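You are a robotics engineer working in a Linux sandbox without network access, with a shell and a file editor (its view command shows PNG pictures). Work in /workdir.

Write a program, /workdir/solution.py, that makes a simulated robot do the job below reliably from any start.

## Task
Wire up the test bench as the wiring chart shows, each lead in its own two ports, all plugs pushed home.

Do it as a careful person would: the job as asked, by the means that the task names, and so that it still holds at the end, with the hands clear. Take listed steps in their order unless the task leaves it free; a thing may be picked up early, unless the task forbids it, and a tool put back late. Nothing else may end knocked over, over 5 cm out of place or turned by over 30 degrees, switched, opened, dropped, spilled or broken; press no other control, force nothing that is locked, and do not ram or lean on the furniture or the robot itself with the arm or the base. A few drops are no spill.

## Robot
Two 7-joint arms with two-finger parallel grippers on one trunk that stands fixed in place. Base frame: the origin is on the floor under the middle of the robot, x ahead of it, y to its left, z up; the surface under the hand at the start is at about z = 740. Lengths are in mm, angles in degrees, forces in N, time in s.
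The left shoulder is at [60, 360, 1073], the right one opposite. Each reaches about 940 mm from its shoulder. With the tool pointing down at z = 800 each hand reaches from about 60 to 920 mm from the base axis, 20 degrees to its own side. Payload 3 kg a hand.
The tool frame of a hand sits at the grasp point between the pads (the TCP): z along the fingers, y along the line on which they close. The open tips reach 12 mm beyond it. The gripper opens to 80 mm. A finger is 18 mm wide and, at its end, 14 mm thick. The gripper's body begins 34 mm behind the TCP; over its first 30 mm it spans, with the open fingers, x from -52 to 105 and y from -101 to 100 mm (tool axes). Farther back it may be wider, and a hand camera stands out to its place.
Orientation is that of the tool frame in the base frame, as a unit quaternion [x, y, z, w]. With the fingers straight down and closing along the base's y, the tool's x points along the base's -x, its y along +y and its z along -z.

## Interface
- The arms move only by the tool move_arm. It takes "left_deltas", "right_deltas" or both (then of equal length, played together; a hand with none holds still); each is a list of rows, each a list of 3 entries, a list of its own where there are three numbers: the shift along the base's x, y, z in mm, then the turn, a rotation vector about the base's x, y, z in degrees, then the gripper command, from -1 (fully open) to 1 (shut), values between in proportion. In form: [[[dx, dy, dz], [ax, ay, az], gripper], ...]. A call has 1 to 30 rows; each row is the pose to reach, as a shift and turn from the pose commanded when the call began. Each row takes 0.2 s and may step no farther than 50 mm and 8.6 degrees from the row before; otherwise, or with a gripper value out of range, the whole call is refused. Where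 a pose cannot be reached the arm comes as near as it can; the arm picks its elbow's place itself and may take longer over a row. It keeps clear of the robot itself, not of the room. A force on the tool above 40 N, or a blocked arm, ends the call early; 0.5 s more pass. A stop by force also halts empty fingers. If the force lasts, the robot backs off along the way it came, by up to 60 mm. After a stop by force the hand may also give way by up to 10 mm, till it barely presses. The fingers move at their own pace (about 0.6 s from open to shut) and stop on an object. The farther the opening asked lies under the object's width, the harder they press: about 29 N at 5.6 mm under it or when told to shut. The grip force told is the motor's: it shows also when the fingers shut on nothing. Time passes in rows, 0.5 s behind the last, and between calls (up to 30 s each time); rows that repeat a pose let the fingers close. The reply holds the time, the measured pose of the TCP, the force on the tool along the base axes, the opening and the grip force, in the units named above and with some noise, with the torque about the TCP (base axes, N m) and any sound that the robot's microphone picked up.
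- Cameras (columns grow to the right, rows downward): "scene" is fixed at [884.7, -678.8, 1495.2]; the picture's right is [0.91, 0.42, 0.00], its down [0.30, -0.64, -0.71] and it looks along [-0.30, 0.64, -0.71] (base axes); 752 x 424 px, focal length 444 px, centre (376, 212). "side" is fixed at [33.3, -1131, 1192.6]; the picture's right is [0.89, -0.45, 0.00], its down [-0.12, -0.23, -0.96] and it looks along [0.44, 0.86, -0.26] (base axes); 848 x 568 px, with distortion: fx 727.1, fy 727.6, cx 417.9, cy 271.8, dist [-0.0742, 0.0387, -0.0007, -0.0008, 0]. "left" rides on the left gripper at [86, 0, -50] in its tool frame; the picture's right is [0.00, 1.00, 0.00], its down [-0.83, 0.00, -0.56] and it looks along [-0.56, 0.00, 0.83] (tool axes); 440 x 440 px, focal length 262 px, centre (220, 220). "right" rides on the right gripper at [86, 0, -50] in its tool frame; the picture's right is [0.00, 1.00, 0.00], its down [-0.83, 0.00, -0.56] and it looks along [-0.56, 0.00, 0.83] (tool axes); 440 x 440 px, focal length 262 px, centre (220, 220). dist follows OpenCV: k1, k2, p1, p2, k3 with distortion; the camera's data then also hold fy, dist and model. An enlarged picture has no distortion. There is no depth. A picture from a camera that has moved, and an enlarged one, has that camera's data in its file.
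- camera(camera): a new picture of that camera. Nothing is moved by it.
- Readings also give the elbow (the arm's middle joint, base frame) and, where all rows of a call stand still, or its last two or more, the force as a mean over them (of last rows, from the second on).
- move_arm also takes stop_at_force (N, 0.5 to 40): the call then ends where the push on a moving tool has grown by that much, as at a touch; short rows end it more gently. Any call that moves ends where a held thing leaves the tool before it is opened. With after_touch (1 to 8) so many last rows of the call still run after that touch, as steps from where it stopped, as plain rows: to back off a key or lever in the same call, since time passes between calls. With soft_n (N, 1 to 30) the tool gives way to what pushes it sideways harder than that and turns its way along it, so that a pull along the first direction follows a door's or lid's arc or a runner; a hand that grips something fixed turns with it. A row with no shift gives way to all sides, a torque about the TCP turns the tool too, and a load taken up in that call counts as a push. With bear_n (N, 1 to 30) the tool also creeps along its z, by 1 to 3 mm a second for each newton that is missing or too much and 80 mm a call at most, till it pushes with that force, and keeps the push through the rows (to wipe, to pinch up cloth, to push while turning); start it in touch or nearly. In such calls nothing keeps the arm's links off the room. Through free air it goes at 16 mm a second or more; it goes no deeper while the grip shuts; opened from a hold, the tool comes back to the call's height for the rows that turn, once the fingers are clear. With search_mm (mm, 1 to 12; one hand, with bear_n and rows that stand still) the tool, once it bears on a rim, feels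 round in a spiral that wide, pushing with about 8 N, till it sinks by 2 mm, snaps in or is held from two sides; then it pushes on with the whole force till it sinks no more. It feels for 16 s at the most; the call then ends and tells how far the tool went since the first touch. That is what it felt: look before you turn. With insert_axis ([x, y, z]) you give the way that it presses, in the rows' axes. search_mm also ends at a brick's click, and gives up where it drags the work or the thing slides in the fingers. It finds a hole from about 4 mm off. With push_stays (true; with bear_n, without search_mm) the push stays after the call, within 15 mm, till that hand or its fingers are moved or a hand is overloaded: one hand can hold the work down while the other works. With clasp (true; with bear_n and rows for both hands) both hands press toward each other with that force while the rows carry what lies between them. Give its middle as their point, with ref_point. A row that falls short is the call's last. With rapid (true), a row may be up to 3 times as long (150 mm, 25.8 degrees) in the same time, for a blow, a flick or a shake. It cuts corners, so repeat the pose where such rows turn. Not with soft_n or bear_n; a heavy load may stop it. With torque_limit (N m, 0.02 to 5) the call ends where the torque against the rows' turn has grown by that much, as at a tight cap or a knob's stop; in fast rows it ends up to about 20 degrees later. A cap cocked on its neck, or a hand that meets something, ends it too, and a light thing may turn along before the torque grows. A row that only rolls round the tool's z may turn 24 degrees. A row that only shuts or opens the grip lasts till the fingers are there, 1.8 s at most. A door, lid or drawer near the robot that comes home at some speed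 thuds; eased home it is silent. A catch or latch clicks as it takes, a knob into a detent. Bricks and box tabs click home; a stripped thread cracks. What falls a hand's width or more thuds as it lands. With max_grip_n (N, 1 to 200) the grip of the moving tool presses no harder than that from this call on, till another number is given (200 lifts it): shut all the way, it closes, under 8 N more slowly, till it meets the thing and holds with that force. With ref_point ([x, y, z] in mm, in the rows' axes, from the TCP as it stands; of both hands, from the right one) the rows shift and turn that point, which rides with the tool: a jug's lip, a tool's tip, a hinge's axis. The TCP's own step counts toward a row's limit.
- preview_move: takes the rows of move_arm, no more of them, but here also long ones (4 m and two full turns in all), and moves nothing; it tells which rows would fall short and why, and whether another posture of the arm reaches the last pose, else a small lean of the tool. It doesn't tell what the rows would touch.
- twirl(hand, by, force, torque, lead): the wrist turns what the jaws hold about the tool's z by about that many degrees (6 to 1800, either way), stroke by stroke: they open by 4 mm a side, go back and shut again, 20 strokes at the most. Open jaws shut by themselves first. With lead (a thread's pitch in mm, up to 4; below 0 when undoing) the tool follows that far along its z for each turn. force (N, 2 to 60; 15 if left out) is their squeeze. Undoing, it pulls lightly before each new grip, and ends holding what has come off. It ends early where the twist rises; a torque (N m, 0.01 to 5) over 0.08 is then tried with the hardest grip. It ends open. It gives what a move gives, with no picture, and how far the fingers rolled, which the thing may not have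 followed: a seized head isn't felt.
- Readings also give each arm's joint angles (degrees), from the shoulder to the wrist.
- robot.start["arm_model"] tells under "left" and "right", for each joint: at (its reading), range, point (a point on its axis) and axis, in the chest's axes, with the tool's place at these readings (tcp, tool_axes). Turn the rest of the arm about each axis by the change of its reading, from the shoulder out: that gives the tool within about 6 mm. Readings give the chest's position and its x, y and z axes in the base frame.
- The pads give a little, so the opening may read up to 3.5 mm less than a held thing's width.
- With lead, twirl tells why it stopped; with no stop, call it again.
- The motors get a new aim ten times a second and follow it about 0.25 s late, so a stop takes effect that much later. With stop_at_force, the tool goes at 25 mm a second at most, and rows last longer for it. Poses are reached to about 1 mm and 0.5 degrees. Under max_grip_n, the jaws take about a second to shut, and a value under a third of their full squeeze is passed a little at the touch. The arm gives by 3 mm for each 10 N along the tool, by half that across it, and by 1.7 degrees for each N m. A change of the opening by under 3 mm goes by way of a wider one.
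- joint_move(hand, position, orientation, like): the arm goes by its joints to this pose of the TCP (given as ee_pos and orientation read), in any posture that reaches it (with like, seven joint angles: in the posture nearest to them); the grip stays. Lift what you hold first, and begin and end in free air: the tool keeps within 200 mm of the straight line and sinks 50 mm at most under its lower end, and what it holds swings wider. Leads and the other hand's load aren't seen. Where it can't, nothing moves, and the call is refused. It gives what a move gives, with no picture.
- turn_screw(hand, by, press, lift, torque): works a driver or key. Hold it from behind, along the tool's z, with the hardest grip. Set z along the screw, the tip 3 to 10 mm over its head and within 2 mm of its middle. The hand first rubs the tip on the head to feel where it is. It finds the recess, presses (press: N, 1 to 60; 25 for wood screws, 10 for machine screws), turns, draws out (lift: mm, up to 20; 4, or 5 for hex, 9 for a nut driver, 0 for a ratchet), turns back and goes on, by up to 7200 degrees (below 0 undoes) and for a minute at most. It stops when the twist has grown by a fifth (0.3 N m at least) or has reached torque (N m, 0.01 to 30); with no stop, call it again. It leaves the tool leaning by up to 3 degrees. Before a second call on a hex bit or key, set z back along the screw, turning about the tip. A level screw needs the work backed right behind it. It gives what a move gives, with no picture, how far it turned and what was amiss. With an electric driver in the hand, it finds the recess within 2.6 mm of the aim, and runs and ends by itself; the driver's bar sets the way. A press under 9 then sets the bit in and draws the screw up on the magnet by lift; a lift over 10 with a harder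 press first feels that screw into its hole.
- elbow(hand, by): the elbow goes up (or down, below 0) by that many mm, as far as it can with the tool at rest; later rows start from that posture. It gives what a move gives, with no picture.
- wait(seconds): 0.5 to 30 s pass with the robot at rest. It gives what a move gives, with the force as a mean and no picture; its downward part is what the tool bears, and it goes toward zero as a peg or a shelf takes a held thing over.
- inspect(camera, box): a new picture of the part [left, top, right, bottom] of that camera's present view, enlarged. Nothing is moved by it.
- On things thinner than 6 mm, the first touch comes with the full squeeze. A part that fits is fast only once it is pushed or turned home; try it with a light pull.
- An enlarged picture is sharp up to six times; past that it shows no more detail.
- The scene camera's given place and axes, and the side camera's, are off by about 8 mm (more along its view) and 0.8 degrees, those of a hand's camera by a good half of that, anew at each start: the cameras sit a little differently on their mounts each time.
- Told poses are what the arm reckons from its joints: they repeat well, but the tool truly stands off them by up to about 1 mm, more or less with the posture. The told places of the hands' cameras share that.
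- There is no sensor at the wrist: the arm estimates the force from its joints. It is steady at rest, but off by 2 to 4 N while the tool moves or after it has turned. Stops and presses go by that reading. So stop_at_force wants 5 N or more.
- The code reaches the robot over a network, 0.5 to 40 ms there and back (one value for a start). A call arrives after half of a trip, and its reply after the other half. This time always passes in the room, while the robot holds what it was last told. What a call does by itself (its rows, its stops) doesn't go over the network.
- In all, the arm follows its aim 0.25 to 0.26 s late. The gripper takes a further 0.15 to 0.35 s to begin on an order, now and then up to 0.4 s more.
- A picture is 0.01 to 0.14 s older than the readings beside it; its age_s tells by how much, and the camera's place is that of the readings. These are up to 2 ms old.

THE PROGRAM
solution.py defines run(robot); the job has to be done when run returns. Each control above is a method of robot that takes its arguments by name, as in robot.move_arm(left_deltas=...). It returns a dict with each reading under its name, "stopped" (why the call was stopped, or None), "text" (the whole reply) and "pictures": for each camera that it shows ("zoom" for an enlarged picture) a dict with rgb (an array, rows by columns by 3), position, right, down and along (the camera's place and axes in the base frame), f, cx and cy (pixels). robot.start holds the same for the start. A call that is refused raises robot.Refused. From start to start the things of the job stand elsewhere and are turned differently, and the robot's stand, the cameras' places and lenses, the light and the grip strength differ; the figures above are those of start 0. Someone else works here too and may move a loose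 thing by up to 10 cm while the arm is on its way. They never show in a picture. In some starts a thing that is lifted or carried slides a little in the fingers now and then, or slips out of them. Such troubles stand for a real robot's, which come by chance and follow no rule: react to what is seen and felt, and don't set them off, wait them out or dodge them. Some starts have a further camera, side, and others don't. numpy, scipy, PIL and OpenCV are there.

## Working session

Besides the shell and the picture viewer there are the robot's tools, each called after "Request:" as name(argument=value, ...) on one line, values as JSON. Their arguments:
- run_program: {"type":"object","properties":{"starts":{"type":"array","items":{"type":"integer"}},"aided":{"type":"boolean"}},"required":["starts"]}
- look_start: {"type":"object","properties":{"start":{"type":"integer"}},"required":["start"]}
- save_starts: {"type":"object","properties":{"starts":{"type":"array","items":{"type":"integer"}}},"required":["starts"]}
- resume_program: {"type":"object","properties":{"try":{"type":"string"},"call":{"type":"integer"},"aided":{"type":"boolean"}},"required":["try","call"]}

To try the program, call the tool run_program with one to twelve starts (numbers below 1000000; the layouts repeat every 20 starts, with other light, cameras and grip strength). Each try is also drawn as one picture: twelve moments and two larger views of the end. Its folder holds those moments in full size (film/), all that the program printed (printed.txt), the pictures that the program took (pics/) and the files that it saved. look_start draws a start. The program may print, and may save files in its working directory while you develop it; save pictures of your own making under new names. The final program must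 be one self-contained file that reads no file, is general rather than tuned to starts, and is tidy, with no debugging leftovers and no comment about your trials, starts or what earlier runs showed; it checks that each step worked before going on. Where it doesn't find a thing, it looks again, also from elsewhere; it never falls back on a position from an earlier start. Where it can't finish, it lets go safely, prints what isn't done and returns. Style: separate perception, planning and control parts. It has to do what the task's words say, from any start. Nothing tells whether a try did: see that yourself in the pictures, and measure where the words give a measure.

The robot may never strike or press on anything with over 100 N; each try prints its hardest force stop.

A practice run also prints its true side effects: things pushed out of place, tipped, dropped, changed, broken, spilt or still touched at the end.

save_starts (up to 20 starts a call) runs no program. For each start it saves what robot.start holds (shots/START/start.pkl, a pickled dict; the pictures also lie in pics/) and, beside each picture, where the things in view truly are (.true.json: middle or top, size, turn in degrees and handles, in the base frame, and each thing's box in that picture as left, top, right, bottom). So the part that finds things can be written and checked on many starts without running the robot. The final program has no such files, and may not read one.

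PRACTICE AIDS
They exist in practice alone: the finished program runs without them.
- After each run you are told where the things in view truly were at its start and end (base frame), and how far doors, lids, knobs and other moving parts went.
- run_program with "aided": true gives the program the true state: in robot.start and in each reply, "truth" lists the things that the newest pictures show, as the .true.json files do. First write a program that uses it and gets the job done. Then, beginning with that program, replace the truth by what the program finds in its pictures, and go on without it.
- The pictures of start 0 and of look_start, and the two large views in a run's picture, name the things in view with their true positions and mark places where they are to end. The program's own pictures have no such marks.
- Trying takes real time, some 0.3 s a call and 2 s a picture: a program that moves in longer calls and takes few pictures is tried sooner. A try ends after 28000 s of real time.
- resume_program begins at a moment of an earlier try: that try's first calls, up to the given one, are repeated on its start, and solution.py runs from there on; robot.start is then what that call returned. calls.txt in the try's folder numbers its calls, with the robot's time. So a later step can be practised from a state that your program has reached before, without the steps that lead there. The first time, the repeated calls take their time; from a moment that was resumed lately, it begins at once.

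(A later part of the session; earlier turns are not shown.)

```bash
cd /workdir && cat parts/f_plan.py
```

```text
# ----------------------------------------------------------------------------------------------
# Planning: the bench and the hand's room on it
# ----------------------------------------------------------------------------------------------

SIDES = {"left": 1, "right": -1}
SHOULDER = vec(60, 360)
FINGER_HALF, FINGER_TIP, FINGER_THICK = 9.0, 12.4, 14.3
STANDOFF = 7.0
LEAD_LENGTH, LOOP_LENGTH = 390.0, 130.0
UPRIGHT_PLUG = np.array([[0.0, 0.0, -1.0], [0.0, -1.0, 0.0], [-1.0, 0.0, 0.0]])


@dataclass(eq=False)
class Port:
    """A socket's mouth, the axes (ahead, left, up) of a plug in it, and how work on it stands.

    awkward: its plug can't be taken as it lies; tried: where its lead was taken to be shifted;
    flush: how far its plug seems to stand out when it has been felt to be home.
    """
    name: str
    kind: str
    device: Device
    place: np.ndarray
    axes: np.ndarray
    colour: str
    posture: str = "plain"
    filled: bool = False
    awkward: bool = False
    attempts: int = 0
    tried: list = field(default_factory=list)
    flush: float = 0.0

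    @property
    def upright(self):
        return self.axes[2, 0] < -0.5

    def plug_box(self, cable=0.0):
        shape = SHAPES[self.kind]
        half = vec(0, shape.width, shape.height) / 2
        return Box(self.place, self.axes, -half - (shape.length + shape.relief + cable, 0, 0), half)

    def loop_box(self):
        """The room that the lead of an upright plug takes as it arches down to the table."""
        return Box(self.place, self.axes, vec(-88, -5, -9), vec(20, 70, 96))


@dataclass
class Box:
    origin: np.ndarray
    axes: np.ndarray
    low: np.ndarray
    high: np.ndarray

    def distance(self, points):
        local = (points - self.origin) @ self.axes
        return np.linalg.norm(np.maximum(np.maximum(self.low - local, local - self.high), 0), axis=-1)

    def corners(self, margin=0.0):
        return corners(self.low - margin, self.high + margin) @ self.axes.T + self.origin


@dataclass
class Outlook:
    """What a loose plug has to expect: points of leads, solids, and places of its lead's other end."""
    points: np.ndarray = field(default_factory=lambda: np.zeros((0, 3)))
    solids: list = field(default_factory=list)
    partners: list = field(default_factory=list)

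    def __add__(self, other):
        return Outlook(np.r_[self.points, other.points], self.solids + other.solids, self.partners + other.partners)


class Bench:
    """What is known of the bench: the devices, the ports, the chart, the leads and the loose plugs."""

    def __init__(self, row, frames, chart, colours):
        self.row, self.frames = row, frames
        self.fixed = [Box(frames[device.name].origin, turn("z", row.yaw), vec(*low), vec(*high))
                      for device in DEVICES for low, high in device.solids]
        self.chart = Box(chart.origin + TABLE * UP, turn("z", chart.yaw) @ turn("y", CHART_LEAN),
                         vec(-8, -220, 0), vec(40, 220, 310))
        places = [(device, *port) for device in DEVICES for port in device.ports]
        self.ports = [Port(name, kind, device, frames[device.name].to_base(place),
                           turn("z", row.yaw) @ (np.eye(3) if device.plane != place[2] else UPRIGHT_PLUG), colour)
                      for (device, name, kind, place), colour in zip(places, colours)]
        for port in self.ports:
            if port.upright or not holds_for(self, port):
                port.posture = "leaning"
        self.loose = []
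        self.leads = {colour: np.zeros((0, 3)) for colour in COLOURS}

    def open_ports(self):
        return [port for port in self.ports if not port.filled]

    def solids(self, loops=True):
        filled = [port for port in self.ports if port.filled]
        return (self.fixed + [self.chart] + [port.plug_box(6) for port in filled]
                + [port.loop_box() for port in filled if port.upright and loops])

    def depth(self, point):
        """How far a point lies in front of the devices."""
        return -self.row.to_local(point)[..., 0]

    def across(self, point):
        return self.row.to_local(point)[..., 1]

    def side(self, port):
        """1 if a port is to the left of the other port of its lead, else -1."""
        return np.sign(sum(self.across(port.place) - self.across(other.place)
                           for other in self.ports if other.colour == port.colour))

    def other_end(self, colour, plug=None):
        """Where the end of a lead is that is not this plug, if that is known."""
        ends = ([port.place for port in self.ports if port.filled and port.colour == colour]
                + [other.centre for other in self.loose if other.colour == colour and (plug is None or not overlap(plug, other))])
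        return ends[0] if ends else None

    def take_in(self, view, middle, reach, step):
        """Notes the leads and loose plugs that a view shows within reach of a point."""
        hidden = ([box.corners(1.0) for box in self.fixed]
                  + [port.plug_box().corners(3.0) for port in self.ports if port.filled])
        top = TopMap(view, middle[:2] - reach, middle[:2] + reach, step, TABLE + 5, hidden)
        local = self.row.to_local(top.points)
        top.restrict((local[..., 0] < 15) & (local[..., 0] > -292) & (local[..., 1] > -590))
        for colour, points in top.lead_points().items():
            self.leads[colour] = np.r_[self.leads[colour][~top.shows(self.leads[colour], 0)], points]
        loose = []
        for colour in COLOURS:
            kinds = [port.kind for port in self.open_ports() if port.colour == colour]
            found = find_plugs(top, colour, kinds) if kinds else []
            unseen = [plug for plug in self.loose if plug.colour == colour and not top.shows(plug.centre[None], 14)[0]]
            found = [plug for plug in found if top.shows(plug.centre[None], 14)[0]
                     or not any(overlap(plug, other) for other in unseen)]
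            unseen = [plug for plug in unseen if not any(overlap(plug, other) for other in found)]
            loose += merge_plugs(sorted(found + unseen, key=lambda plug: -plug.score - 0.15 * (plug in found)), kinds)
        self.loose = loose


@dataclass
class Grasp:
    """How a plug sits in the hand.

    posture: the arm's posture; tilt: the fingers' forward lean; lead: from the TCP to the body's
    front; floor: from the fingertips to the table; gap: between each open finger and the body;
    skew: the fingers' turn from the plug as it lies, which closing takes out.
    """
    kind: str
    posture: str
    tilt: float
    lead: float
    floor: float = 1.0
    gap: float = 6.0
    skew: float = 0.0

    @property
    def opening(self):
        skew = np.radians(max(abs(self.turning) - 15, 0))
        return SHAPES[self.kind].width / np.cos(skew) + 2 * (self.gap + 1.4 * FINGER_HALF * np.tan(skew))

    @property
    def turning(self):
        """How far closing turns the plug."""
        return wrap(2 * self.skew) / 2

    def pose(self, front, axes):
        """The TCP and the tool's axes for a plug with its body's front and its axes there."""
        lean = np.radians(self.tilt)
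        height = self.floor + FINGER_HALF * np.sin(lean) + FINGER_TIP * np.cos(lean) - SHAPES[self.kind].height / 2
        return front + axes @ vec(-self.lead, 0, height), axes @ tool_axes(0, self.tilt, self.posture != "plain")

    def pick_pose(self, plug):
        held = plug.centre + (plug.shape.length / 2 - self.lead) * heading(plug.yaw)
        return self.pose(held + self.lead * heading(plug.yaw + self.skew), turn("z", plug.yaw + self.skew))

    def port_pose(self, port, back=0.0):
        return self.pose(port.place - back * port.axes[:, 0], port.axes)


def box_points(low, high, step):
    """Points on the faces of a box."""
    lines = [np.linspace(a, b, max(2, int(np.ceil((b - a) / step)) + 1)) for a, b in zip(low, high)]
    points = np.array(list(itertools.product(*lines)))
    return points[((points == low) | (points == high)).any(1)]


@functools.lru_cache(None)
def hand_points(opening):
    """Points on the fingers and on the rest of the hand (tool frame)."""
    half = opening / 2
    finger = [box_points((-FINGER_HALF, half, -5), (FINGER_HALF, half + FINGER_THICK, FINGER_TIP), 6)]
    for part in np.linspace(0.15, 1, 6):
        finger.append(box_points((-9 - 4 * part, half + 8 + 8 * part, -5 - 29 * part),
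                                 (9 + 4 * part, half + 17 + 20 * part, -4 - 29 * part), 7))
    finger = np.concatenate(finger)
    body = [box_points((-21, -101, -60), (21, 101, -34), 9), box_points((-29, -101, -100), (29, 101, -66), 15),
            box_points((-52, -16, -81), (-25, 16, -45), 9), box_points((-44, -44, -240), (44, 44, -105), 22)]
    camera = vec((28, -95), (72, -67), (95, -50.5), (108, -70), (87, -84), (28, -102))
    for (a, b), y in itertools.product(zip(camera[:-1], camera[1:]), (-13, 0, 13)):
        body.append(np.insert(np.linspace(a, b, 5), 1, y, axis=1))
    return np.r_[finger, finger * vec(1, -1, 1)], np.concatenate(body)


def is_clear(solids, poses, opening):
    """Whether the hand keeps its distance from the table and the solids at all these poses."""
    for points, margin, floor in zip(hand_points(opening), (2.5, 5.0), (-1.0, 8.0)):
        for tcp, axes in poses:
            placed = points @ axes.T + tcp
            if placed[:, 2].min() < TABLE + floor:
                return False
            for box in solids:
                if box.distance(tcp) < 250 and box.distance(placed).min() < margin:
                    return False
    return True


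def overreach(side, points):
    """How far points on the table lie beyond the easy reach of that hand."""
    return np.linalg.norm(points[..., :2] - SHOULDER * (1, SIDES[side]), axis=-1) - 770


def raised(pose, *heights):
    return [(pose[0] + height * UP, pose[1]) for height in heights]


def viewing_pose(bench, point, height, posture):
    """Has the camera nearly over a point, with the open hand that far above the table or safely higher."""
    ahead = heading(bench.row.yaw)
    for height in range(height, height + 100, 12):
        place = vec(point[0], point[1], TABLE + height)
        pose = ((place + 5 * ahead, tool_axes(bench.row.yaw, -18)) if posture == "plain" else
                (place - 0.42 * height * ahead, tool_axes(bench.row.yaw, 42, True)))
        if is_clear(bench.solids(), raised(pose, -15, 0, 20), 80.0):
            break
    return pose


# ----------------------------------------------------------------------------------------------
# Planning: grasps and paths
# ----------------------------------------------------------------------------------------------

CROWDED = 25.0
OVER_CABLES = CABLE + 0.7
HANGING = 150.0


def obstacles(bench, plug):
    """Points round a plug or a stretch of cable: of other cables flat on the table, and of higher things."""
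    frame, shape, flat, high = Frame(plug.centre, plug.yaw), plug.shape, [], []
    for colour, points in bench.leads.items():
        points = points[np.linalg.norm(points - plug.centre, axis=1) < 55]
        along, across, _ = frame.to_local(points).T
        own = np.abs(across) < shape.width / 2 + 2.5 + 0.15 * np.maximum(np.abs(along) - 10, 0)
        if colour != plug.colour:
            own &= (colour in ("white", "black")) & (np.abs(along - (shape.length + shape.metal) / 2) < shape.metal / 2 + 2)
        hanging = np.zeros(len(points), bool)
        for port in bench.ports:
            if port.filled and port.colour == colour:
                hanging |= np.linalg.norm(points - port.place, axis=1) < HANGING
        flat.append(points[~own & ~hanging])
        high.append(points[~own & hanging])
    for other in bench.loose:
        if other is not plug and np.linalg.norm(other.centre - plug.centre) < 70:
            half = vec(other.shape.length, other.shape.width, 0) / 2
            high.append(Frame(other.centre, other.yaw).to_base(box_points(-half - (3, 0, 1), half, 2)))
    return np.concatenate(flat), np.concatenate(high)


def crowding(plug, grasp, flat, high):
    """A measure, in square mm, of what the fingers would land on or pinch with the plug."""
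    def covered(points):
        along, across, _ = np.abs(Frame(middle, plug.yaw + grasp.skew).to_local(points)).T
        across = across[along < FINGER_HALF + 1.5]
        return vec(*((across < limit).sum() for limit in (half + FINGER_THICK + 1, half, plug.shape.width / 2)))
    half = grasp.opening / 2
    middle = grasp.pick_pose(plug)[0] + 2.4 * np.sin(2 * np.radians(grasp.tilt)) * heading(plug.yaw + grasp.skew)
    return float(covered(flat) @ ((0.8, 1.5, 0) if grasp.floor < CABLE else (0.08, 0, 2.5)) + covered(high) @ (1, 2, 0))


def holds_for(bench, port):
    """The ways to hold a plug, in the port's posture, that leave the hand clear at the port."""
    if port.posture == "plain":
        ways = [(0, 13.5), (10, 14.5), (20, 16.0)]
    else:
        ways = [(45, 19.0)] if port.upright else [(40, 18.5), (45, 19.0)]
    solids = [box for box in bench.solids(loops=False) if box.origin is not port.place]
    holds = [Grasp(port.kind, port.posture, *way) for way in ways]
    return [hold for hold in holds
            if is_clear(solids, approach(port, hold) + [hold.port_pose(port)], SHAPES[port.kind].width + 6)]


def approach(port, grasp):
    """The last poses of a held plug's way, from above its port down to the port's axis."""
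    before = grasp.port_pose(port, SHAPES[port.kind].metal + STANDOFF + 13)
    return raised(before, 25 if port.upright else 38, 0)


def rolled(bench, place, tilt, angles):
    """Poses of the leaning hand rolled about its fingers; half a turn stands a held plug on its tip."""
    return [(place, turn("z", bench.row.yaw) @ tool_axes(0, tilt, True) @ turn("z", -angle)) for angle in angles]


def carry_path(bench, port, grasp, start):
    """From the pick to the port's axis: up, along the devices at a safe distance, and down."""
    def out(point, depth):
        return point * vec(1, 1, 0) - max(0, depth - bench.depth(point)) * ahead + height * UP
    ahead = heading(bench.row.yaw)
    above, before = approach(port, grasp)
    height = TABLE + 125 if port.upright else above[0][2]
    lift = (start[0] + 20 * UP - 5 * ahead, start[1])
    if port.upright:
        return [lift, (out(start[0], 100), start[1]), *rolled(bench, out(above[0], 100), grasp.tilt, (0, 60, 120, 180)),
                above, before]
    for depth in (60, 80, 105):
        first, last = (out(start[0], depth), start[1]), (out(above[0], depth), above[1])
        way = [(point, axes) for point in np.linspace(first[0], last[0], 6) for axes in (first[1], last[1])]
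        if is_clear(bench.solids(loops=False), way, grasp.opening):
            break
    return [lift, first, last, above, before]


def best_grasp(bench, choices, limit):
    """Of (effort, plug, grasp) choices, the cheapest (plug, grasp) whose way down is clear, or None."""
    around = {plug: obstacles(bench, plug) for plug in {plug for _, plug, _ in choices}}
    costs = [effort + crowding(plug, grasp, *around[plug]) for effort, plug, grasp in choices]
    solids = bench.solids()
    for cost, (_, plug, grasp) in sorted(zip(costs, choices), key=lambda pair: pair[0]):
        if cost < limit and is_clear(solids, raised(grasp.pick_pose(plug), 0, 15, 30, 50, 75), grasp.opening):
            return plug, grasp
    return None


def plugging_grasp(bench, plug, port):
    """The best grasp that takes a plug straight to its port, or None."""
    askew = wrap(plug.yaw - bench.row.yaw)
    holds, choices = holds_for(bench, port), []
    for hold, more, floor, gap, skew in itertools.product(holds, (0, 3, 7), (1.0, OVER_CABLES), (6, 3.5), (0, 8, 16, 28)):
        if abs(askew) - skew < (125 if port.posture == "plain" else 50) and (floor < CABLE or hold.tilt <= 10):
            effort = 0.1 * (hold.tilt - holds[0].tilt) + 0.4 * skew + more + 6 - gap + 3 * (floor - 1)
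            choices.append((effort, plug, replace(hold, lead=hold.lead + more, floor=floor, gap=gap,
                                                  skew=-np.sign(askew) * skew)))
    best = best_grasp(bench, choices, CROWDED)


def repetition(port, places, reach):
    """For each place, how often the port's lead has been taken within about that reach of it."""
    gaps = distance_matrix(np.asarray(places)[:, :2], np.reshape(port.tried, (-1, 3))[:, :2])
    return np.exp(-(gaps / reach) ** 2).sum(1)


def shifting_grasp(bench, plug, port):
    """The best (part, grasp) for moving a plug elsewhere, by its body or its cable, or None."""
    choices = []
    if plug.score > 0:
        for lead, floor, gap, skew in itertools.product((6, 13, 21, 28), (1.0, OVER_CABLES), (6, 3.5), range(-45, 46, 15)):
            effort = 0.3 * abs(skew) + 0.6 * abs(lead - 13) + 3 * (floor - 1) + 6 - gap
            choices.append((effort, plug, Grasp(plug.kind, "plain", 0, lead, floor, gap, skew)))
    for stretch, gap in itertools.product(cable_stretches(bench.leads[plug.colour], plug), (7, 4.5)):
        if bench.depth(stretch.centre) < 280:
            effort = 12 + 0.2 * np.linalg.norm(stretch.centre - plug.centre) + 7 - gap
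            choices.append((effort, stretch, Grasp("cable", "plain", 0, stretch.shape.length / 2, 0.3, gap)))
    for _, part, grasp in choices:
        if abs(wrap(part.yaw + grasp.skew - bench.row.yaw)) > 95:
            grasp.skew += 180
    choices += [(effort + 6, part, replace(grasp, tilt=20)) for effort, part, grasp in choices if part is plug]
    choices = [(effort + 45 * repetition(port, [grasp.pick_pose(part)[0]], 16)[0], part, grasp)
               for effort, part, grasp in choices]
    return best_grasp(bench, choices, np.inf)


def free_spots(bench, plug, port, coming):
    """Places near a plug where it can lie pointing at the devices, the roomiest first."""
    spots = bench.row.to_base([(-depth, bench.across(plug.centre) + shift, plug.centre[2])
                               for depth in range(70, 211, 10) for shift in range(-140, 141, 10)])
    along, across, _ = Frame(plug.centre, plug.yaw).to_local(bench.leads[plug.colour]).T
    moving = (along > -130) & (along < 30) & (np.abs(across) < 12 - 0.25 * along)
    lying = np.concatenate([points[~moving] if colour == plug.colour else points for colour, points in bench.leads.items()])
    aside, detour = bench.across(spots), np.abs(bench.across(spots) - bench.across(port.place))
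    cost = (0.09 * np.linalg.norm(spots - plug.centre, axis=1) + 0.03 * detour + 12 * repetition(port, spots, 25)
            + 0.2 * np.maximum(detour - abs(bench.across(plug.centre) - bench.across(port.place)) - 25, 0)
            + np.maximum(np.abs(aside + 70) - 420, 0) + np.maximum(overreach(port.device.hand, spots) + 30, 0)
            + (port.posture == "leaning") * np.maximum(-40 - aside, 0))
    for points, wanted in ((lying, 36), (coming.points, 42)):
        tree = cKDTree(np.r_[points, np.zeros((1, 3))])
        room = np.min([tree.query(spots + step * heading(bench.row.yaw))[0] for step in (-18, -4, 10)], axis=0)
        cost += np.maximum(wanted - room, 0) ** 2 / 30
    other = bench.other_end(plug.colour, plug)
    for end in coming.partners + ([] if other is None else [other]):
        apart = bench.side(port) * (aside - bench.across(end))
        cost += np.maximum(np.linalg.norm(spots - end, axis=1) - 250, 0) + np.maximum(40 - apart, 0.1 * (apart - 120)).clip(0)
    return spots[cost.argsort()]


def resting_pose(bench, plug, pose, spot):
    """Where a hand that took a plug at this pose lays it on a spot, turned toward the devices."""
    facing = wrap(bearing(pose[1][:, 1]) - bench.row.yaw) % 180 - 90
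    swing = turn("z", np.clip(-wrap(plug.yaw - bench.row.yaw), -90 - facing, 90 - facing))
    tcp = spot + swing @ (pose[0] - plug.centre)
    return tcp + max(0, bench.depth(tcp) - 275) * heading(bench.row.yaw), swing @ pose[1]


def resting_path(bench, plug, port, taken_at, start, coming):
    """The way from start to just above a free spot that keeps the hand clear, now and later, and the lead slack."""
    other = bench.other_end(plug.colour, plug)
    slack = LEAD_LENGTH - 40 - np.linalg.norm(taken_at[0] - plug.centre)
    height = max(27, start[0][2] - taken_at[0][2])
    first = (start[0] + (taken_at[0][2] + height - start[0][2]) * UP, start[1])
    solids, holds = bench.solids(), holds_for(bench, port)
    for spot in free_spots(bench, plug, port, coming)[:200]:
        pose = resting_pose(bench, plug, taken_at, spot)
        last, near = raised(pose, height, 16)
        picks = [hold.pick_pose(replace(plug, centre=spot, yaw=bench.row.yaw)) for hold in holds[:1]]
        if ((other is None or np.linalg.norm(pose[0] - other) < slack) and is_clear(solids + coming.solids, picks, 28.0)
                and is_clear(solids, between(first, last, (0.25, 0.5, 0.75, 1)) + [pose], 28.0)):
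            return [first, last, near]
    return [first] + raised(taken_at, height, 16)


# ----------------------------------------------------------------------------------------------
# Planning: the order of work, so that no lead comes to lie on a plug that is still loose
# ----------------------------------------------------------------------------------------------

def pair_up(bench, ports):
    """(plug, port) for these ports; a plug that isn't seen is guessed, with score 0, at its cable's end."""
    moves = []
    for colour in COLOURS:
        plugs = [plug for plug in bench.loose if plug.colour == colour]
        wanting = [port for port in ports if port.colour == colour]
        cost = np.array([(bench.across(plug.centre) - bench.across(port.place)) ** 2 + 1e6 * port.upright
                         + 1e8 * (plug.kind != port.kind) for plug in plugs for port in wanting])
        pairs = zip(*linear_sum_assignment(cost.reshape(len(plugs), len(wanting))))
        pairs = [(plugs[i], wanting[j]) for i, j in pairs if plugs[i].kind == wanting[j].kind]
        unpaired = [port for port in wanting if all(port is not paired for _, paired in pairs)]
        end = lead_end(bench.leads[colour], bench.other_end(colour)) if unpaired else None
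        if end is not None:
            pairs.append((Plug(colour, unpaired[0].kind, end[0] - 10 * heading(end[1]), end[1]), unpaired[0]))
        moves += pairs
    return moves


def springy_curve(first, last, length, side, held):
    """The least bent curve of that length which leaves first backward, turns to one side and ends at last.

    It ends pointing ahead if that end is held. The lead keeps part of the hairpin shape that it came in.
    """
    count = 20
    hairpin = side * np.pi * np.clip(((np.arange(count) + 0.5) / count - 0.5) / 0.3 + 0.5, 0, 1)
    bends = np.diff(np.eye(count), axis=0)
    clamps = np.r_[4.0, np.zeros(count - 2), 4.0 * held]
    stiffness = bends.T @ bends + np.diag(clamps)
    pull = clamps * hairpin + 0.45 * bends.T @ bends @ hairpin
    angles, link = hairpin.copy(), length / count
    for _ in range(25):
        links = -link * np.c_[np.cos(angles), np.sin(angles)]
        slopes = np.array([-links[:, 1], links[:, 0]])
        system = np.block([[stiffness + 0.05 * np.eye(count), slopes.T], [slopes, -1e-3 * np.eye(2)]])
        step = np.linalg.solve(system, np.r_[pull - stiffness @ angles, (last - first)[:2] - links.sum(0)])[:count]
        angles += step * 0.4 / max(0.4, np.abs(step).max())
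    return first[:2] + np.cumsum(np.repeat(links / 4, 4, axis=0), axis=0)


def foresee_lead(bench, colour, moves, done, part=1.0):
    """For each move, the outlook from one lead, with its plugs for the done ports that part of the way there."""
    ends = ([(None, port) for port in bench.ports if port.filled and port.colour == colour]
            + [(plug, port) for plug, port in moves if plug.colour == colour])
    if len(ends) < 2:
        return [Outlook()] * len(moves)
    ends.sort(key=lambda end: end[0] is not None and end[1] not in done)
    places, length = [], LEAD_LENGTH + 20
    for plug, port in ends:
        seat = bench.row.to_local(port.place) - (vec(11, 60, 0) if port.upright else vec(25, 0, 0))
        share = 1.0 if plug is None else part * (port in done)
        places.append(seat if plug is None else share * seat + (1 - share) * bench.row.to_local(plug.centre))
        length -= share * port.upright * LOOP_LENGTH
    (_, first), (_, last) = ends
    length = max(length, 1.1 * np.linalg.norm(places[1] - places[0]))
    points = bench.row.to_base(np.insert(springy_curve(*places, length, bench.side(first), share > 0), 2, TABLE + 5, axis=1))
    loops = [port.loop_box() for port in (first, last) if port.upright and port in done]
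    return [Outlook(points[:-32], loops, [first.place]) if port is last else Outlook(points, loops) for _, port in moves]


def cover(points, plug, reach):
    """From 0 to 1, how closely a lead's points lie to the part of a plug where it is taken."""
    along, across, _ = Frame(plug.centre, plug.yaw).to_local(points).T
    return 1 / (1 + (np.hypot(np.maximum(np.abs(along + 5) - 11, 0), across).min(initial=999) / reach) ** 4)


def hindrance(bench, plug, port, coming):
    """From 0 to 1, how badly a plug will be covered, crossed by its own lead or too near a loop to take."""
    hold = Grasp(port.kind, port.posture, 0 if port.posture == "plain" else 45, 15.0)
    crossed = any(bench.side(port) * (bench.across(plug.centre) - bench.across(end)) < 15 for end in coming.partners)
    barred = coming.solids and not is_clear(coming.solids, [hold.pick_pose(replace(plug, yaw=bench.row.yaw))], 24.0)
    return max(cover(coming.points, plug, 22), float(crossed), 0.8 * bool(barred))


def lead_cover(bench, colour, moves, done):
    """How much a lead hinders, or has swept over, the plug of each move once its plugs are in these ports."""
    if not done:
        return np.array([cover(bench.leads[colour], plug, 14) * (plug.colour != colour) for plug, _ in moves])
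    covers = [[hindrance(bench, *move, coming) for move, coming in zip(moves, foresee_lead(bench, colour, moves, done))]]
    for part in (0.33, 0.66):
        covers.append([0.3 * cover(coming.points[bench.depth(coming.points) > 110], plug, 22)
                       for (plug, _), coming in zip(moves, foresee_lead(bench, colour, moves, done, part))])
    return np.max(covers, axis=0)


def work_order(bench, moves, side, posture):
    """The moves in the order in which the plugs are least covered when their turn comes."""
    count = len(moves)
    bits, states = 1 << np.arange(count), np.arange(1 << count)
    made = (states[:, None] & bits) > 0
    upright = np.array([port.upright for _, port in moves])
    costs = 0.4 * np.outer(made[:, upright].sum(1), ~upright)
    costs[0] += [0.3 * max(port.attempts - 3, 0) + 0.3 * (plug.score == 0) for plug, port in moves]
    for colour in COLOURS:
        own = [k for k, (plug, _) in enumerate(moves) if plug.colour == colour]
        for flags in itertools.product((False, True), repeat=len(own)):
            done = [moves[k][1] for k, flag in zip(own, flags) if flag]
            costs[(made[:, own] == flags).all(1)] += lead_cover(bench, colour, moves, done)
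        for k, j in itertools.permutations(own, 2):
            costs[:, k] += 9 * (upright[k] & ~made[:, j])
    modes = [(port.device.hand, port.posture) for _, port in moves]
    change = np.array([[0.12 * (a[0] != b[0]) + 0.05 * (a[1] != b[1]) for b in modes] for a in modes + [(side, posture)]])
    rest, options = np.zeros((2, len(states), count))
    for level in reversed(range(count)):
        now = states[made.sum(1) == level]
        options[now] = np.where(made[now], np.inf, costs[now] + 0.95 * rest[now[:, None] | bits, np.arange(count)])
        rest[now] = (options[now, None] + change[:-1]).min(2)
    order = []
    while len(order) < count:
        order.append(int((options[bits[order].sum()] + change[order[-1] if order else -1]).argmin()))
    return [moves[k] for k in order]


def outlooks(bench, order, count):
    """For each move of an order, what will be in its way once the first count moves are made."""
    done = [port for _, port in order[:count]]
    leads = [foresee_lead(bench, colour, order, done) for colour in COLOURS if any(port.colour == colour for port in done)]
    return [sum(parts, Outlook()) for parts in zip(*leads)]


def in_the_way(bench, order):
    """(plug, port, outlook) for a plug that has to be shifted before the first move shuts it in, or None."""
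    soon = outlooks(bench, order, 1)
    for rank in sorted(range(1, len(order)), key=lambda rank: not soon[rank].partners):
        plug, port = order[rank]
        if plug.score > 0 and len(port.tried) < 2 and hindrance(bench, plug, port, soon[rank]) > 0.35:
            return plug, port, soon[rank] + outlooks(bench, order, rank)[rank]
    return None
```

```bash
cd /workdir && cat parts/g_control.py parts/h_job.py
```

```text
# ----------------------------------------------------------------------------------------------
# Control: one hand
# ----------------------------------------------------------------------------------------------

# Each posture of an arm: where it is entered, and the left arm's joint angles there.
POSTURES = {"plain": (tool_axes(), (5, 5, 5, 130, 0, 45, 5)),
            "leaning": (tool_axes(0, 42, True), (-19, 22, 20, 125, -145, 13, -42))}
SAFE_HEIGHT = TABLE + 190


class Hand:
    def __init__(self, robot, side):
        self.robot, self.side = robot, side
        self.mount, self.shifts = np.zeros(6), []
        self.posture, self.opening = "plain", 80.0
        self.heard_pop = False
        self.update(robot.start)

    def update(self, reply):
        self.tcp = vec(*reply[self.side + "_ee_pos"])
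        self.axes = Rotation.from_quat(reply[self.side + "_orientation"]).as_matrix()
        self.width = reply[self.side + "_width"]
        self.joints = vec(*reply[self.side + "_joint angles"])
        self.stopped = reply.get("stopped")
        self.listen(reply)

    def listen(self, reply):
        self.text = reply.get("text") or ""
        self.heard_pop |= self.heard("pop")

    def heard(self, sound):
        return any("heard" in line and sound in line for line in self.text.splitlines())

    @property
    def pose(self):
        return self.tcp, self.axes

    def row(self, tcp, axes):
        spin = Rotation.from_matrix(axes @ self.axes.T).as_rotvec(degrees=True)
        return [(tcp - self.tcp).tolist(), spin.tolist(), 1 - self.opening / 40]

    def send(self, poses, **options):
        rows = [self.row(*pose) for pose in poses]
        self.update(self.robot.move_arm(**{self.side + "_deltas": rows}, **options))

    def steps(self, path, stride, swing):
        """A path cut into poses no farther apart than stride and swing."""
        poses = []
        for first, last in zip([self.pose] + path, path):
            spin = np.degrees(Rotation.from_matrix(last[1] @ first[1].T).magnitude())
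            count = int(max(np.linalg.norm(last[0] - first[0]) / stride, spin / swing)) + 1
            poses += between(first, last, np.arange(1, count + 1) / count)
        return poses

    def follow(self, path, stride=40.0, **options):
        """Moves through the poses of a path; True if the last one was reached."""
        poses = self.steps(path, stride, 7.5)
        while poses:
            count = 1
            while count < min(len(poses), 30) and np.trace(poses[count][1] @ self.axes.T) > -0.6:
                count += 1
            self.send(poses[:count], **options)
            if self.stopped or not self.is_at(poses[count - 1], 6.0):
                return False
            poses = poses[count:]
        return True

    def is_at(self, pose, slack):
        spin = Rotation.from_matrix(pose[1] @ self.axes.T).magnitude()
        return np.linalg.norm(pose[0] - self.tcp) < slack and np.degrees(spin) < slack / 2

    def can_follow(self, path):
        rows = [self.row(*pose) for pose in self.steps(path, 400, 65)]
        for last, row in zip(rows, rows[1:]):
            if np.linalg.norm(np.subtract(row[1], last[1])) > 180:
                row[1] = (np.array(row[1]) * (1 - 360 / np.linalg.norm(row[1]))).tolist()
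        return "fall short" not in self.robot.preview_move(**{self.side + "_deltas": rows})["text"]

    def grip(self, opening):
        self.opening = opening
        self.send([self.pose])

    def rise(self, height=SAFE_HEIGHT):
        return [(self.tcp + max(0.0, height - self.tcp[2]) * UP, self.axes)]

    def travel(self, tcp, axes):
        """Goes to a pose over the top of everything on the bench."""
        height = max(min(SAFE_HEIGHT, tcp[2] + 40), min(self.tcp[2], tcp[2]))
        return self.follow(self.rise(height) + [(tcp + max(0.0, height - tcp[2]) * UP, axes), (tcp, axes)])

    def take_posture(self, posture):
        """Brings the arm into a posture, also where its elbow has wandered from it; True if it is in it."""
        if posture == self.posture and np.abs(self.joints[[0, 2]]).max() < 85:
            return True
        sign = SIDES[self.side]
        axes, joints = POSTURES[posture]
        for place in (vec(540, sign * 230, 1010), vec(500, sign * 330, 1050)):
            self.travel(place, POSTURES[self.posture][0])
            try:
                self.update(self.robot.joint_move(
                    hand=self.side, position=place.tolist(), orientation=Rotation.from_matrix(axes).as_quat().tolist(),
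                    like=(np.array(joints) * np.resize([sign, 1], 7)).tolist()))
            except self.robot.Refused:
                continue
            if self.is_at((place, axes), 10.0):
                self.posture = posture
                break
        return self.posture == posture

    def park(self):
        self.opening = 80.0
        self.take_posture("plain")
        self.travel(vec(420, SIDES[self.side] * 590, 1040), POSTURES[self.posture][0])

    def picture(self, box=None):
        if box is None:
            reply = self.robot.camera(camera=self.side)
        else:
            reply = self.robot.inspect(camera=self.side, box=[int(edge) for edge in box])
        self.listen(reply)
        picture = next(iter(reply["pictures"].values()))
        self.shifts.append(make_view(picture, self.width).tcp - self.tcp)
        return picture

    def view_of(self, picture):
        return make_view(picture, self.width, self.mount, np.median(self.shifts[-5:], axis=0))

    def look(self, points=None):
        """A view from where the hand is, enlarged to hold just these points if any are given."""
        if points is None:
            return self.view_of(self.picture())
        pixels = project_tool({"f": 262.0, "cx": 220, "cy": 220}, (points - self.tcp) @ self.axes, self.mount)
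        size = np.clip(np.ptp(pixels, axis=0).max() + 12, 90, 438)
        low = np.clip((pixels.min(0) + pixels.max(0) - size) / 2, 0, 439 - size).astype(int)
        return self.view_of(self.picture(np.r_[low, low + int(size)]))

    def calibrate(self):
        """Finds the camera's true place from the pads at three openings."""
        shots = [(self.picture(), self.width)]
        for opening, box in ((42, (100, 200, 340, 440)), (16, (130, 250, 310, 430))):
            self.grip(opening)
            shots.append((self.picture(box), self.width))
        self.grip(80)
        mount = fit_mount(shots)
        if mount is not None:
            self.mount = mount
        return mount is not None


# ----------------------------------------------------------------------------------------------
# Control: the job
# ----------------------------------------------------------------------------------------------

OTHER = {"left": "right", "right": "left"}


class NotFound(Exception):
    pass


class Job:
    MAX_STEPS, MAX_ATTEMPTS = 80, 14

    def __init__(self, robot):
        self.hands = {side: Hand(robot, side) for side in SIDES}
        self.hand = None
        self.bench = None

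    def use(self, side):
        """Makes that hand the working one; the other waits out of its way."""
        if self.hand is not self.hands[side]:
            self.hands[OTHER[side]].park()
            self.hand = self.hands[side]
        return self.hand

    # ---- Getting to know the bench

    def calibrate(self, side):
        hand = self.use(side)
        for y, tilt in ((170, 27), (330, 10), (250, -15)):
            hand.travel(vec(520, SIDES[side] * y, 1100), tool_axes(0, tilt))
            if hand.calibrate():
                return
        raise NotFound(f"the {side} camera could not be calibrated")

    def locate_row(self):
        hand = self.use("left")
        for x, y in ((500, 0), (500, 200), (500, -150), (620, 50), (400, 50)):
            hand.travel(vec(x, y, 1030), tool_axes(0, 8))
            row = find_row(hand.look())
            if row is not None:
                return row
        raise NotFound("the devices were not found")

    def read_wiring(self, row):
        hand = self.use("left")
        for back, y in ((150, -60), (190, 40), (120, -140)):
            hand.travel(row.to_base((-back, y, 1120)), tool_axes(row.yaw, 27))
            guess = Frame(row.to_base((180, -50, 0)), row.yaw)
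            chart = find_chart(hand.look(), guess, (80, 240, 0), 2.5, range(-18, 19, 2))
            if chart is None:
                continue
            view = hand.look(chart.to_base(chart_points(vec(-215, 215, -215, 215), vec(100, 100, 230, 230))))
            chart = find_chart(view, chart, (16, 5, 10), 1.0, np.arange(-2, 2.1, 0.5))
            colours = chart and read_chart(view, chart)
            if colours:
                return chart, colours
        raise NotFound("the chart could not be read")

    def view_device(self, device, frame, back=0.0, aside=0.0):
        hand = self.use(device.hand)
        hand.opening = 80.0
        place, tilt = ((-40, -5), (5, -18))[device.plane != "front"]
        hand.travel(frame.to_base((place - back, aside, 915)), tool_axes(frame.yaw, tilt))
        return hand.look(frame.to_base(corners((-55, -device.extent[0] - 20, 760), (20, device.extent[0] + 20, 790))
                                       if device.plane == "front" else
                                       corners((-55, -device.extent[0] - 15, 772), (110, device.extent[0] + 15, 772))))

    def locate_device(self, device, row):
        frame = Frame(row.to_base((0, device.row_y, 0)), row.yaw)
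        for back, aside in ((0, 0), (50, 0), (30, 40), (30, -40)):
            view = self.view_device(device, frame, back, aside)
            score, found = match_device(view, device, frame, (30, 30), 1.0)
            score, found = match_device(view, device, found, (3, 3), 0.25)
            if score > 0.35:
                return found
        raise NotFound(f"the {device.name} was not found")

    def survey(self):
        self.calibrate("right")
        self.calibrate("left")
        row = self.locate_row()
        chart, colours = self.read_wiring(row)
        frames = {device.name: self.locate_device(device, row) for device in DEVICES}
        run = frames[DEVICES[0].name].origin - frames[DEVICES[-1].name].origin
        yaw = bearing(run) - 90
        origin = np.mean([frames[device.name].origin - device.row_y * heading(yaw + 90) for device in DEVICES], axis=0)
        self.bench = Bench(Frame(origin, yaw), frames, chart, colours)

    # ---- Keeping track of the leads

    def look_down_at(self, point, height, points=None):
        self.hand.opening = 80.0
        self.hand.travel(*viewing_pose(self.bench, point, height, self.hand.posture))
        return self.hand.look(points)

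    def overview(self, across, depth=120.0):
        middle = self.bench.row.to_base((-depth, across, TABLE))
        self.bench.take_in(self.look_down_at(middle, 235), middle, vec(210, 270), 1.0)

    def search(self, side, again=0):
        """Looks over the part of the table where that hand's leads lie, from other places if again."""
        self.use(side).take_posture("plain")
        for across in (-30, 240) if side == "left" else (-390, -170):
            self.overview(across + (0, 60, -60)[again % 3], (120, 190, 70)[again % 3])

    def look_closely(self, point):
        view = self.look_down_at(point, 115, point + corners((-85, -85, 0), (85, 85, 0)))
        self.bench.take_in(view, point, vec(95, 95), 0.5)

    def close_look(self, plug):
        """The move (plug, port) for this plug as seen from just above it, or None if it isn't there."""
        self.look_closely(plug.centre)
        near = [(seen, port) for seen, port in pair_up(self.bench, self.bench.open_ports())
                if seen.colour == plug.colour and np.linalg.norm(seen.centre - plug.centre) < 35]
        return min(near, key=lambda move: np.linalg.norm(move[0].centre - plug.centre), default=None)

    # ---- Handling a plug

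    def close_on(self, pose, grasp, squarely=True):
        """Lowers the fingers to a pose and closes them; True if they then hold what the grasp is for."""
        hand = self.hand
        hand.opening = grasp.opening
        above, near = raised(pose, 75, 15)
        if hand.follow([(above[0] * vec(1, 1, 0) + hand.tcp[2] * UP, above[1]), above, near], 25):
            hand.follow([pose], 2.5, stop_at_force=8)
            if hand.stopped:
                hand.follow(raised(hand.pose, 0.4))
            elif abs(hand.tcp[2] - pose[0][2]) > 0.7:
                hand.follow([pose], stop_at_force=8)
            grasp.floor += hand.tcp[2] - pose[0][2]
            if not squarely or grasp.floor < (SHAPES[grasp.kind].height - 1.4 if grasp.tilt < 30 else 3.0):
                hand.grip(0)
                if self.holding(grasp) if squarely else 0.9 < hand.width < SHAPES[grasp.kind].held + 1.1:
                    return True
        self.let_go(max(grasp.opening, hand.width + 6))
        return False

    def holding(self, grasp):
        return abs(self.hand.width - SHAPES[grasp.kind].held) < 1.1

    def let_go(self, opening):
        hand = self.hand
        hand.grip(opening)
        hand.follow([(hand.tcp - 22 * hand.axes[:, 2], hand.axes)], 8)
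        hand.follow(hand.rise(TABLE + 110), 25)

    def lay_down(self, port, plug, taken_at, coming):
        """Lays what the hand holds on a free spot."""
        hand = self.hand
        path = resting_path(self.bench, plug, port, taken_at, hand.pose, coming)
        if hand.follow(path, 12):
            hand.follow(raised(path[-1], -14.5), 2.5, stop_at_force=8)
        self.let_go(hand.width + 12)

    def shift(self, port, plug, coming):
        """Draws a plug, by its body or its cable, to a free place where it can be taken squarely."""
        hand = self.hand
        choice = shifting_grasp(self.bench, plug, port) if hand.take_posture("plain") else None
        if choice is not None and np.linalg.norm(choice[0].centre - plug.centre) > 55:
            self.look_closely(plug.centre + 0.7 * (choice[0].centre - plug.centre))
            plug = min(self.bench.loose + [plug], key=lambda seen: np.linalg.norm(seen.centre - plug.centre) + 9 * (seen is plug))
            choice = shifting_grasp(self.bench, plug, port)
        if choice is None:
            port.tried.append(plug.centre)
            return
        part, grasp = choice
        pose = grasp.pick_pose(part)
        port.tried.append(pose[0])
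        if self.close_on(pose, grasp, squarely=False):
            back = np.clip(250 - self.bench.depth(hand.tcp), 0, 25) * heading(self.bench.row.yaw)
            hand.follow([(hand.tcp + 6 * UP - back, hand.axes)], 8)
            self.lay_down(port, replace(plug, yaw=plug.yaw + grasp.turning), pose, coming)
            port.awkward = False

    def press_home(self, port, grasp):
        """Feels the held plug into its port; True once it has clicked in."""
        hand, ahead, metal = self.hand, port.axes[:, 0], SHAPES[port.kind].metal
        for search in (4, 7):
            hand.follow([grasp.port_pose(port, metal + STANDOFF)], 3, stop_at_force=8)
            if not self.holding(grasp):
                return False
            hand.send([hand.pose] * 3, bear_n=15, search_mm=search, insert_axis=ahead.tolist())
            short = (grasp.port_pose(port)[0] - hand.tcp) @ ahead
            if hand.heard("snap") and short < 12:
                return True
            hand.follow([(hand.tcp - max(metal + STANDOFF + 4 - short, 8) * ahead, hand.axes)], 4)
        return False

    def unroll(self, tilt, height):
        """Backs away from the devices and rolls the leaning hand level again."""
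        hand, bench = self.hand, self.bench
        level = rolled(bench, hand.tcp, tilt, [0])[0][1]
        angle = (90 - bearing(level.T @ hand.axes[:, 0])) % 360 - 90
        place = hand.rise(height)[0][0] - max(0, 100 - bench.depth(hand.tcp)) * heading(bench.row.yaw)
        hand.follow(hand.rise(height) + rolled(bench, place, tilt, np.linspace(angle, 0, 4)), 25)

    def plug_in(self, port, plug, grasp):
        """Takes a plug to its port; where that fails, the plug is left on the table."""
        hand, bench = self.hand, self.bench
        pose = grasp.pick_pose(plug)
        way = raised(pose, 75, 0) + carry_path(bench, port, grasp, pose) + [grasp.port_pose(port)]
        if not hand.can_follow(way) or not self.close_on(pose, grasp):
            port.awkward = True
            return
        pose = hand.pose
        lift, *path = carry_path(bench, port, grasp, pose)
        port.filled = (hand.follow([lift], 8) and self.holding(grasp) and hand.follow(path, 20)
                       and self.press_home(port, grasp))
        if port.filled:
            bench.loose.remove(plug)
        keeps = not port.filled and hand.width > 1.5
        if not keeps:
            self.let_go(plug.shape.width + 7)
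        if port.upright:
            self.unroll(grasp.tilt, TABLE + (115 if keeps else 165))
        if keeps:
            away = max(0.0, 90 - bench.depth(hand.tcp)) * heading(bench.row.yaw)
            hand.follow([(hand.rise(TABLE + 65)[0][0] - away, hand.axes)], 15)
            self.lay_down(port, plug, pose, Outlook())

    def work_on(self, plug, port, coming=None):
        """Plugs a plug in if it can be taken as it lies and nothing is coming first, or else shifts it."""
        def direct(plug, port):
            return plugging_grasp(bench, plug, port) if plug.score > 0 and not port.awkward and not coming else None
        bench, side = self.bench, port.device.hand
        port.attempts += 1
        if direct(plug, port):
            self.use(side).take_posture(port.posture)
        else:
            self.use(side if overreach(side, plug.centre) < 0 else OTHER[side]).take_posture("plain")
        move = self.close_look(plug)
        if move is not None:
            move[1].attempts += move[1] is not port
            plug, port = move
            grasp = direct(plug, port)
            if not grasp:
                self.shift(port, plug, coming or Outlook())
            elif self.use(port.device.hand).take_posture(port.posture):
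                self.plug_in(port, plug, grasp)
        self.overview(bench.across((plug.centre + port.place) / 2))

    # ---- Checking the result

    def press_again(self, port, out):
        """Pushes a plug home that seems to stand out of its port; False if the fingers find none there."""
        hand, holds = self.hand, holds_for(self.bench, port)
        if not holds or not hand.take_posture(port.posture):
            return True
        grasp = replace(holds[0], gap=3.5)
        hand.follow(hand.rise())
        if not self.close_on(grasp.port_pose(port, out), grasp):
            return False
        hand.send([hand.pose] * 10, bear_n=15, insert_axis=port.axes[:, 0].tolist())
        if not hand.heard("snap") and out < 4.5:
            port.flush = out
        self.let_go(grasp.opening)
        return True

    def measure(self, ports):
        """How far each of a device's plugs stands out, as seen from above; None for an empty port."""
        bench, hand = self.bench, self.use(ports[0].device.hand)
        points = np.concatenate([port.plug_box(20).corners(35) for port in ports])
        middle = np.mean([port.place for port in ports], axis=0)
        hand.take_posture("plain")
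        view = self.look_down_at(middle - 25 * heading(bench.row.yaw), 175, points)
        return [seating(view, [box.corners(1.0) for box in bench.fixed], port) for port in ports]

    def check(self):
        """Looks at every filled port; True if all their plugs are home."""
        sound = True
        for hand in self.hands.values():
            hand.heard_pop = False
        for device in DEVICES if self.hand.side == "left" else DEVICES[::-1]:
            ports = [port for port in self.bench.ports if port.device is device and port.filled]
            for port, out in zip(ports, self.measure(ports) if ports else []):
                if out is not None and out < port.flush + 2.5:
                    continue
                sound = False
                port.attempts += 1
                port.filled = out is not None and port.attempts < self.MAX_ATTEMPTS and self.press_again(port, out)
                if not port.filled:
                    self.overview(self.bench.across(port.place))
        return sound

    def wire(self):
        bench, searches = self.bench, 0
        self.search("right")
        self.search("left")
        for _ in range(self.MAX_STEPS):
            if any(hand.heard_pop for hand in self.hands.values()):
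                self.check()
            ports = [port for port in bench.open_ports() if port.attempts < self.MAX_ATTEMPTS]
            moves = pair_up(bench, ports)
            if moves:
                order = work_order(bench, moves, self.hand.side, self.hand.posture)
                self.work_on(*(in_the_way(bench, order) or order[0]))
            elif ports and searches < 6:
                searches += 1
                self.search(ports[0].device.hand, searches)
            elif self.check():
                break

    def finish(self):
        """Lets go, if anything is still held, and takes both hands away from the bench."""
        if self.hand is not None and self.hand.opening == 0:
            self.let_go(self.hand.width + 8)
        for hand in sorted(self.hands.values(), key=lambda hand: hand is not self.hand):
            hand.park()


def run(robot):
    job = Job(robot)
    try:
        job.survey()
        job.wire()
    except (NotFound, robot.Refused) as problem:
        print(f"Stopped early: {problem}.")
    job.finish()
    if job.bench is None:
        print("Not done: no lead is plugged in.")
    for port in job.bench.open_ports() if job.bench else []:
        print(f"Not done: the {port.colour} lead is not in {port.name}.")
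```

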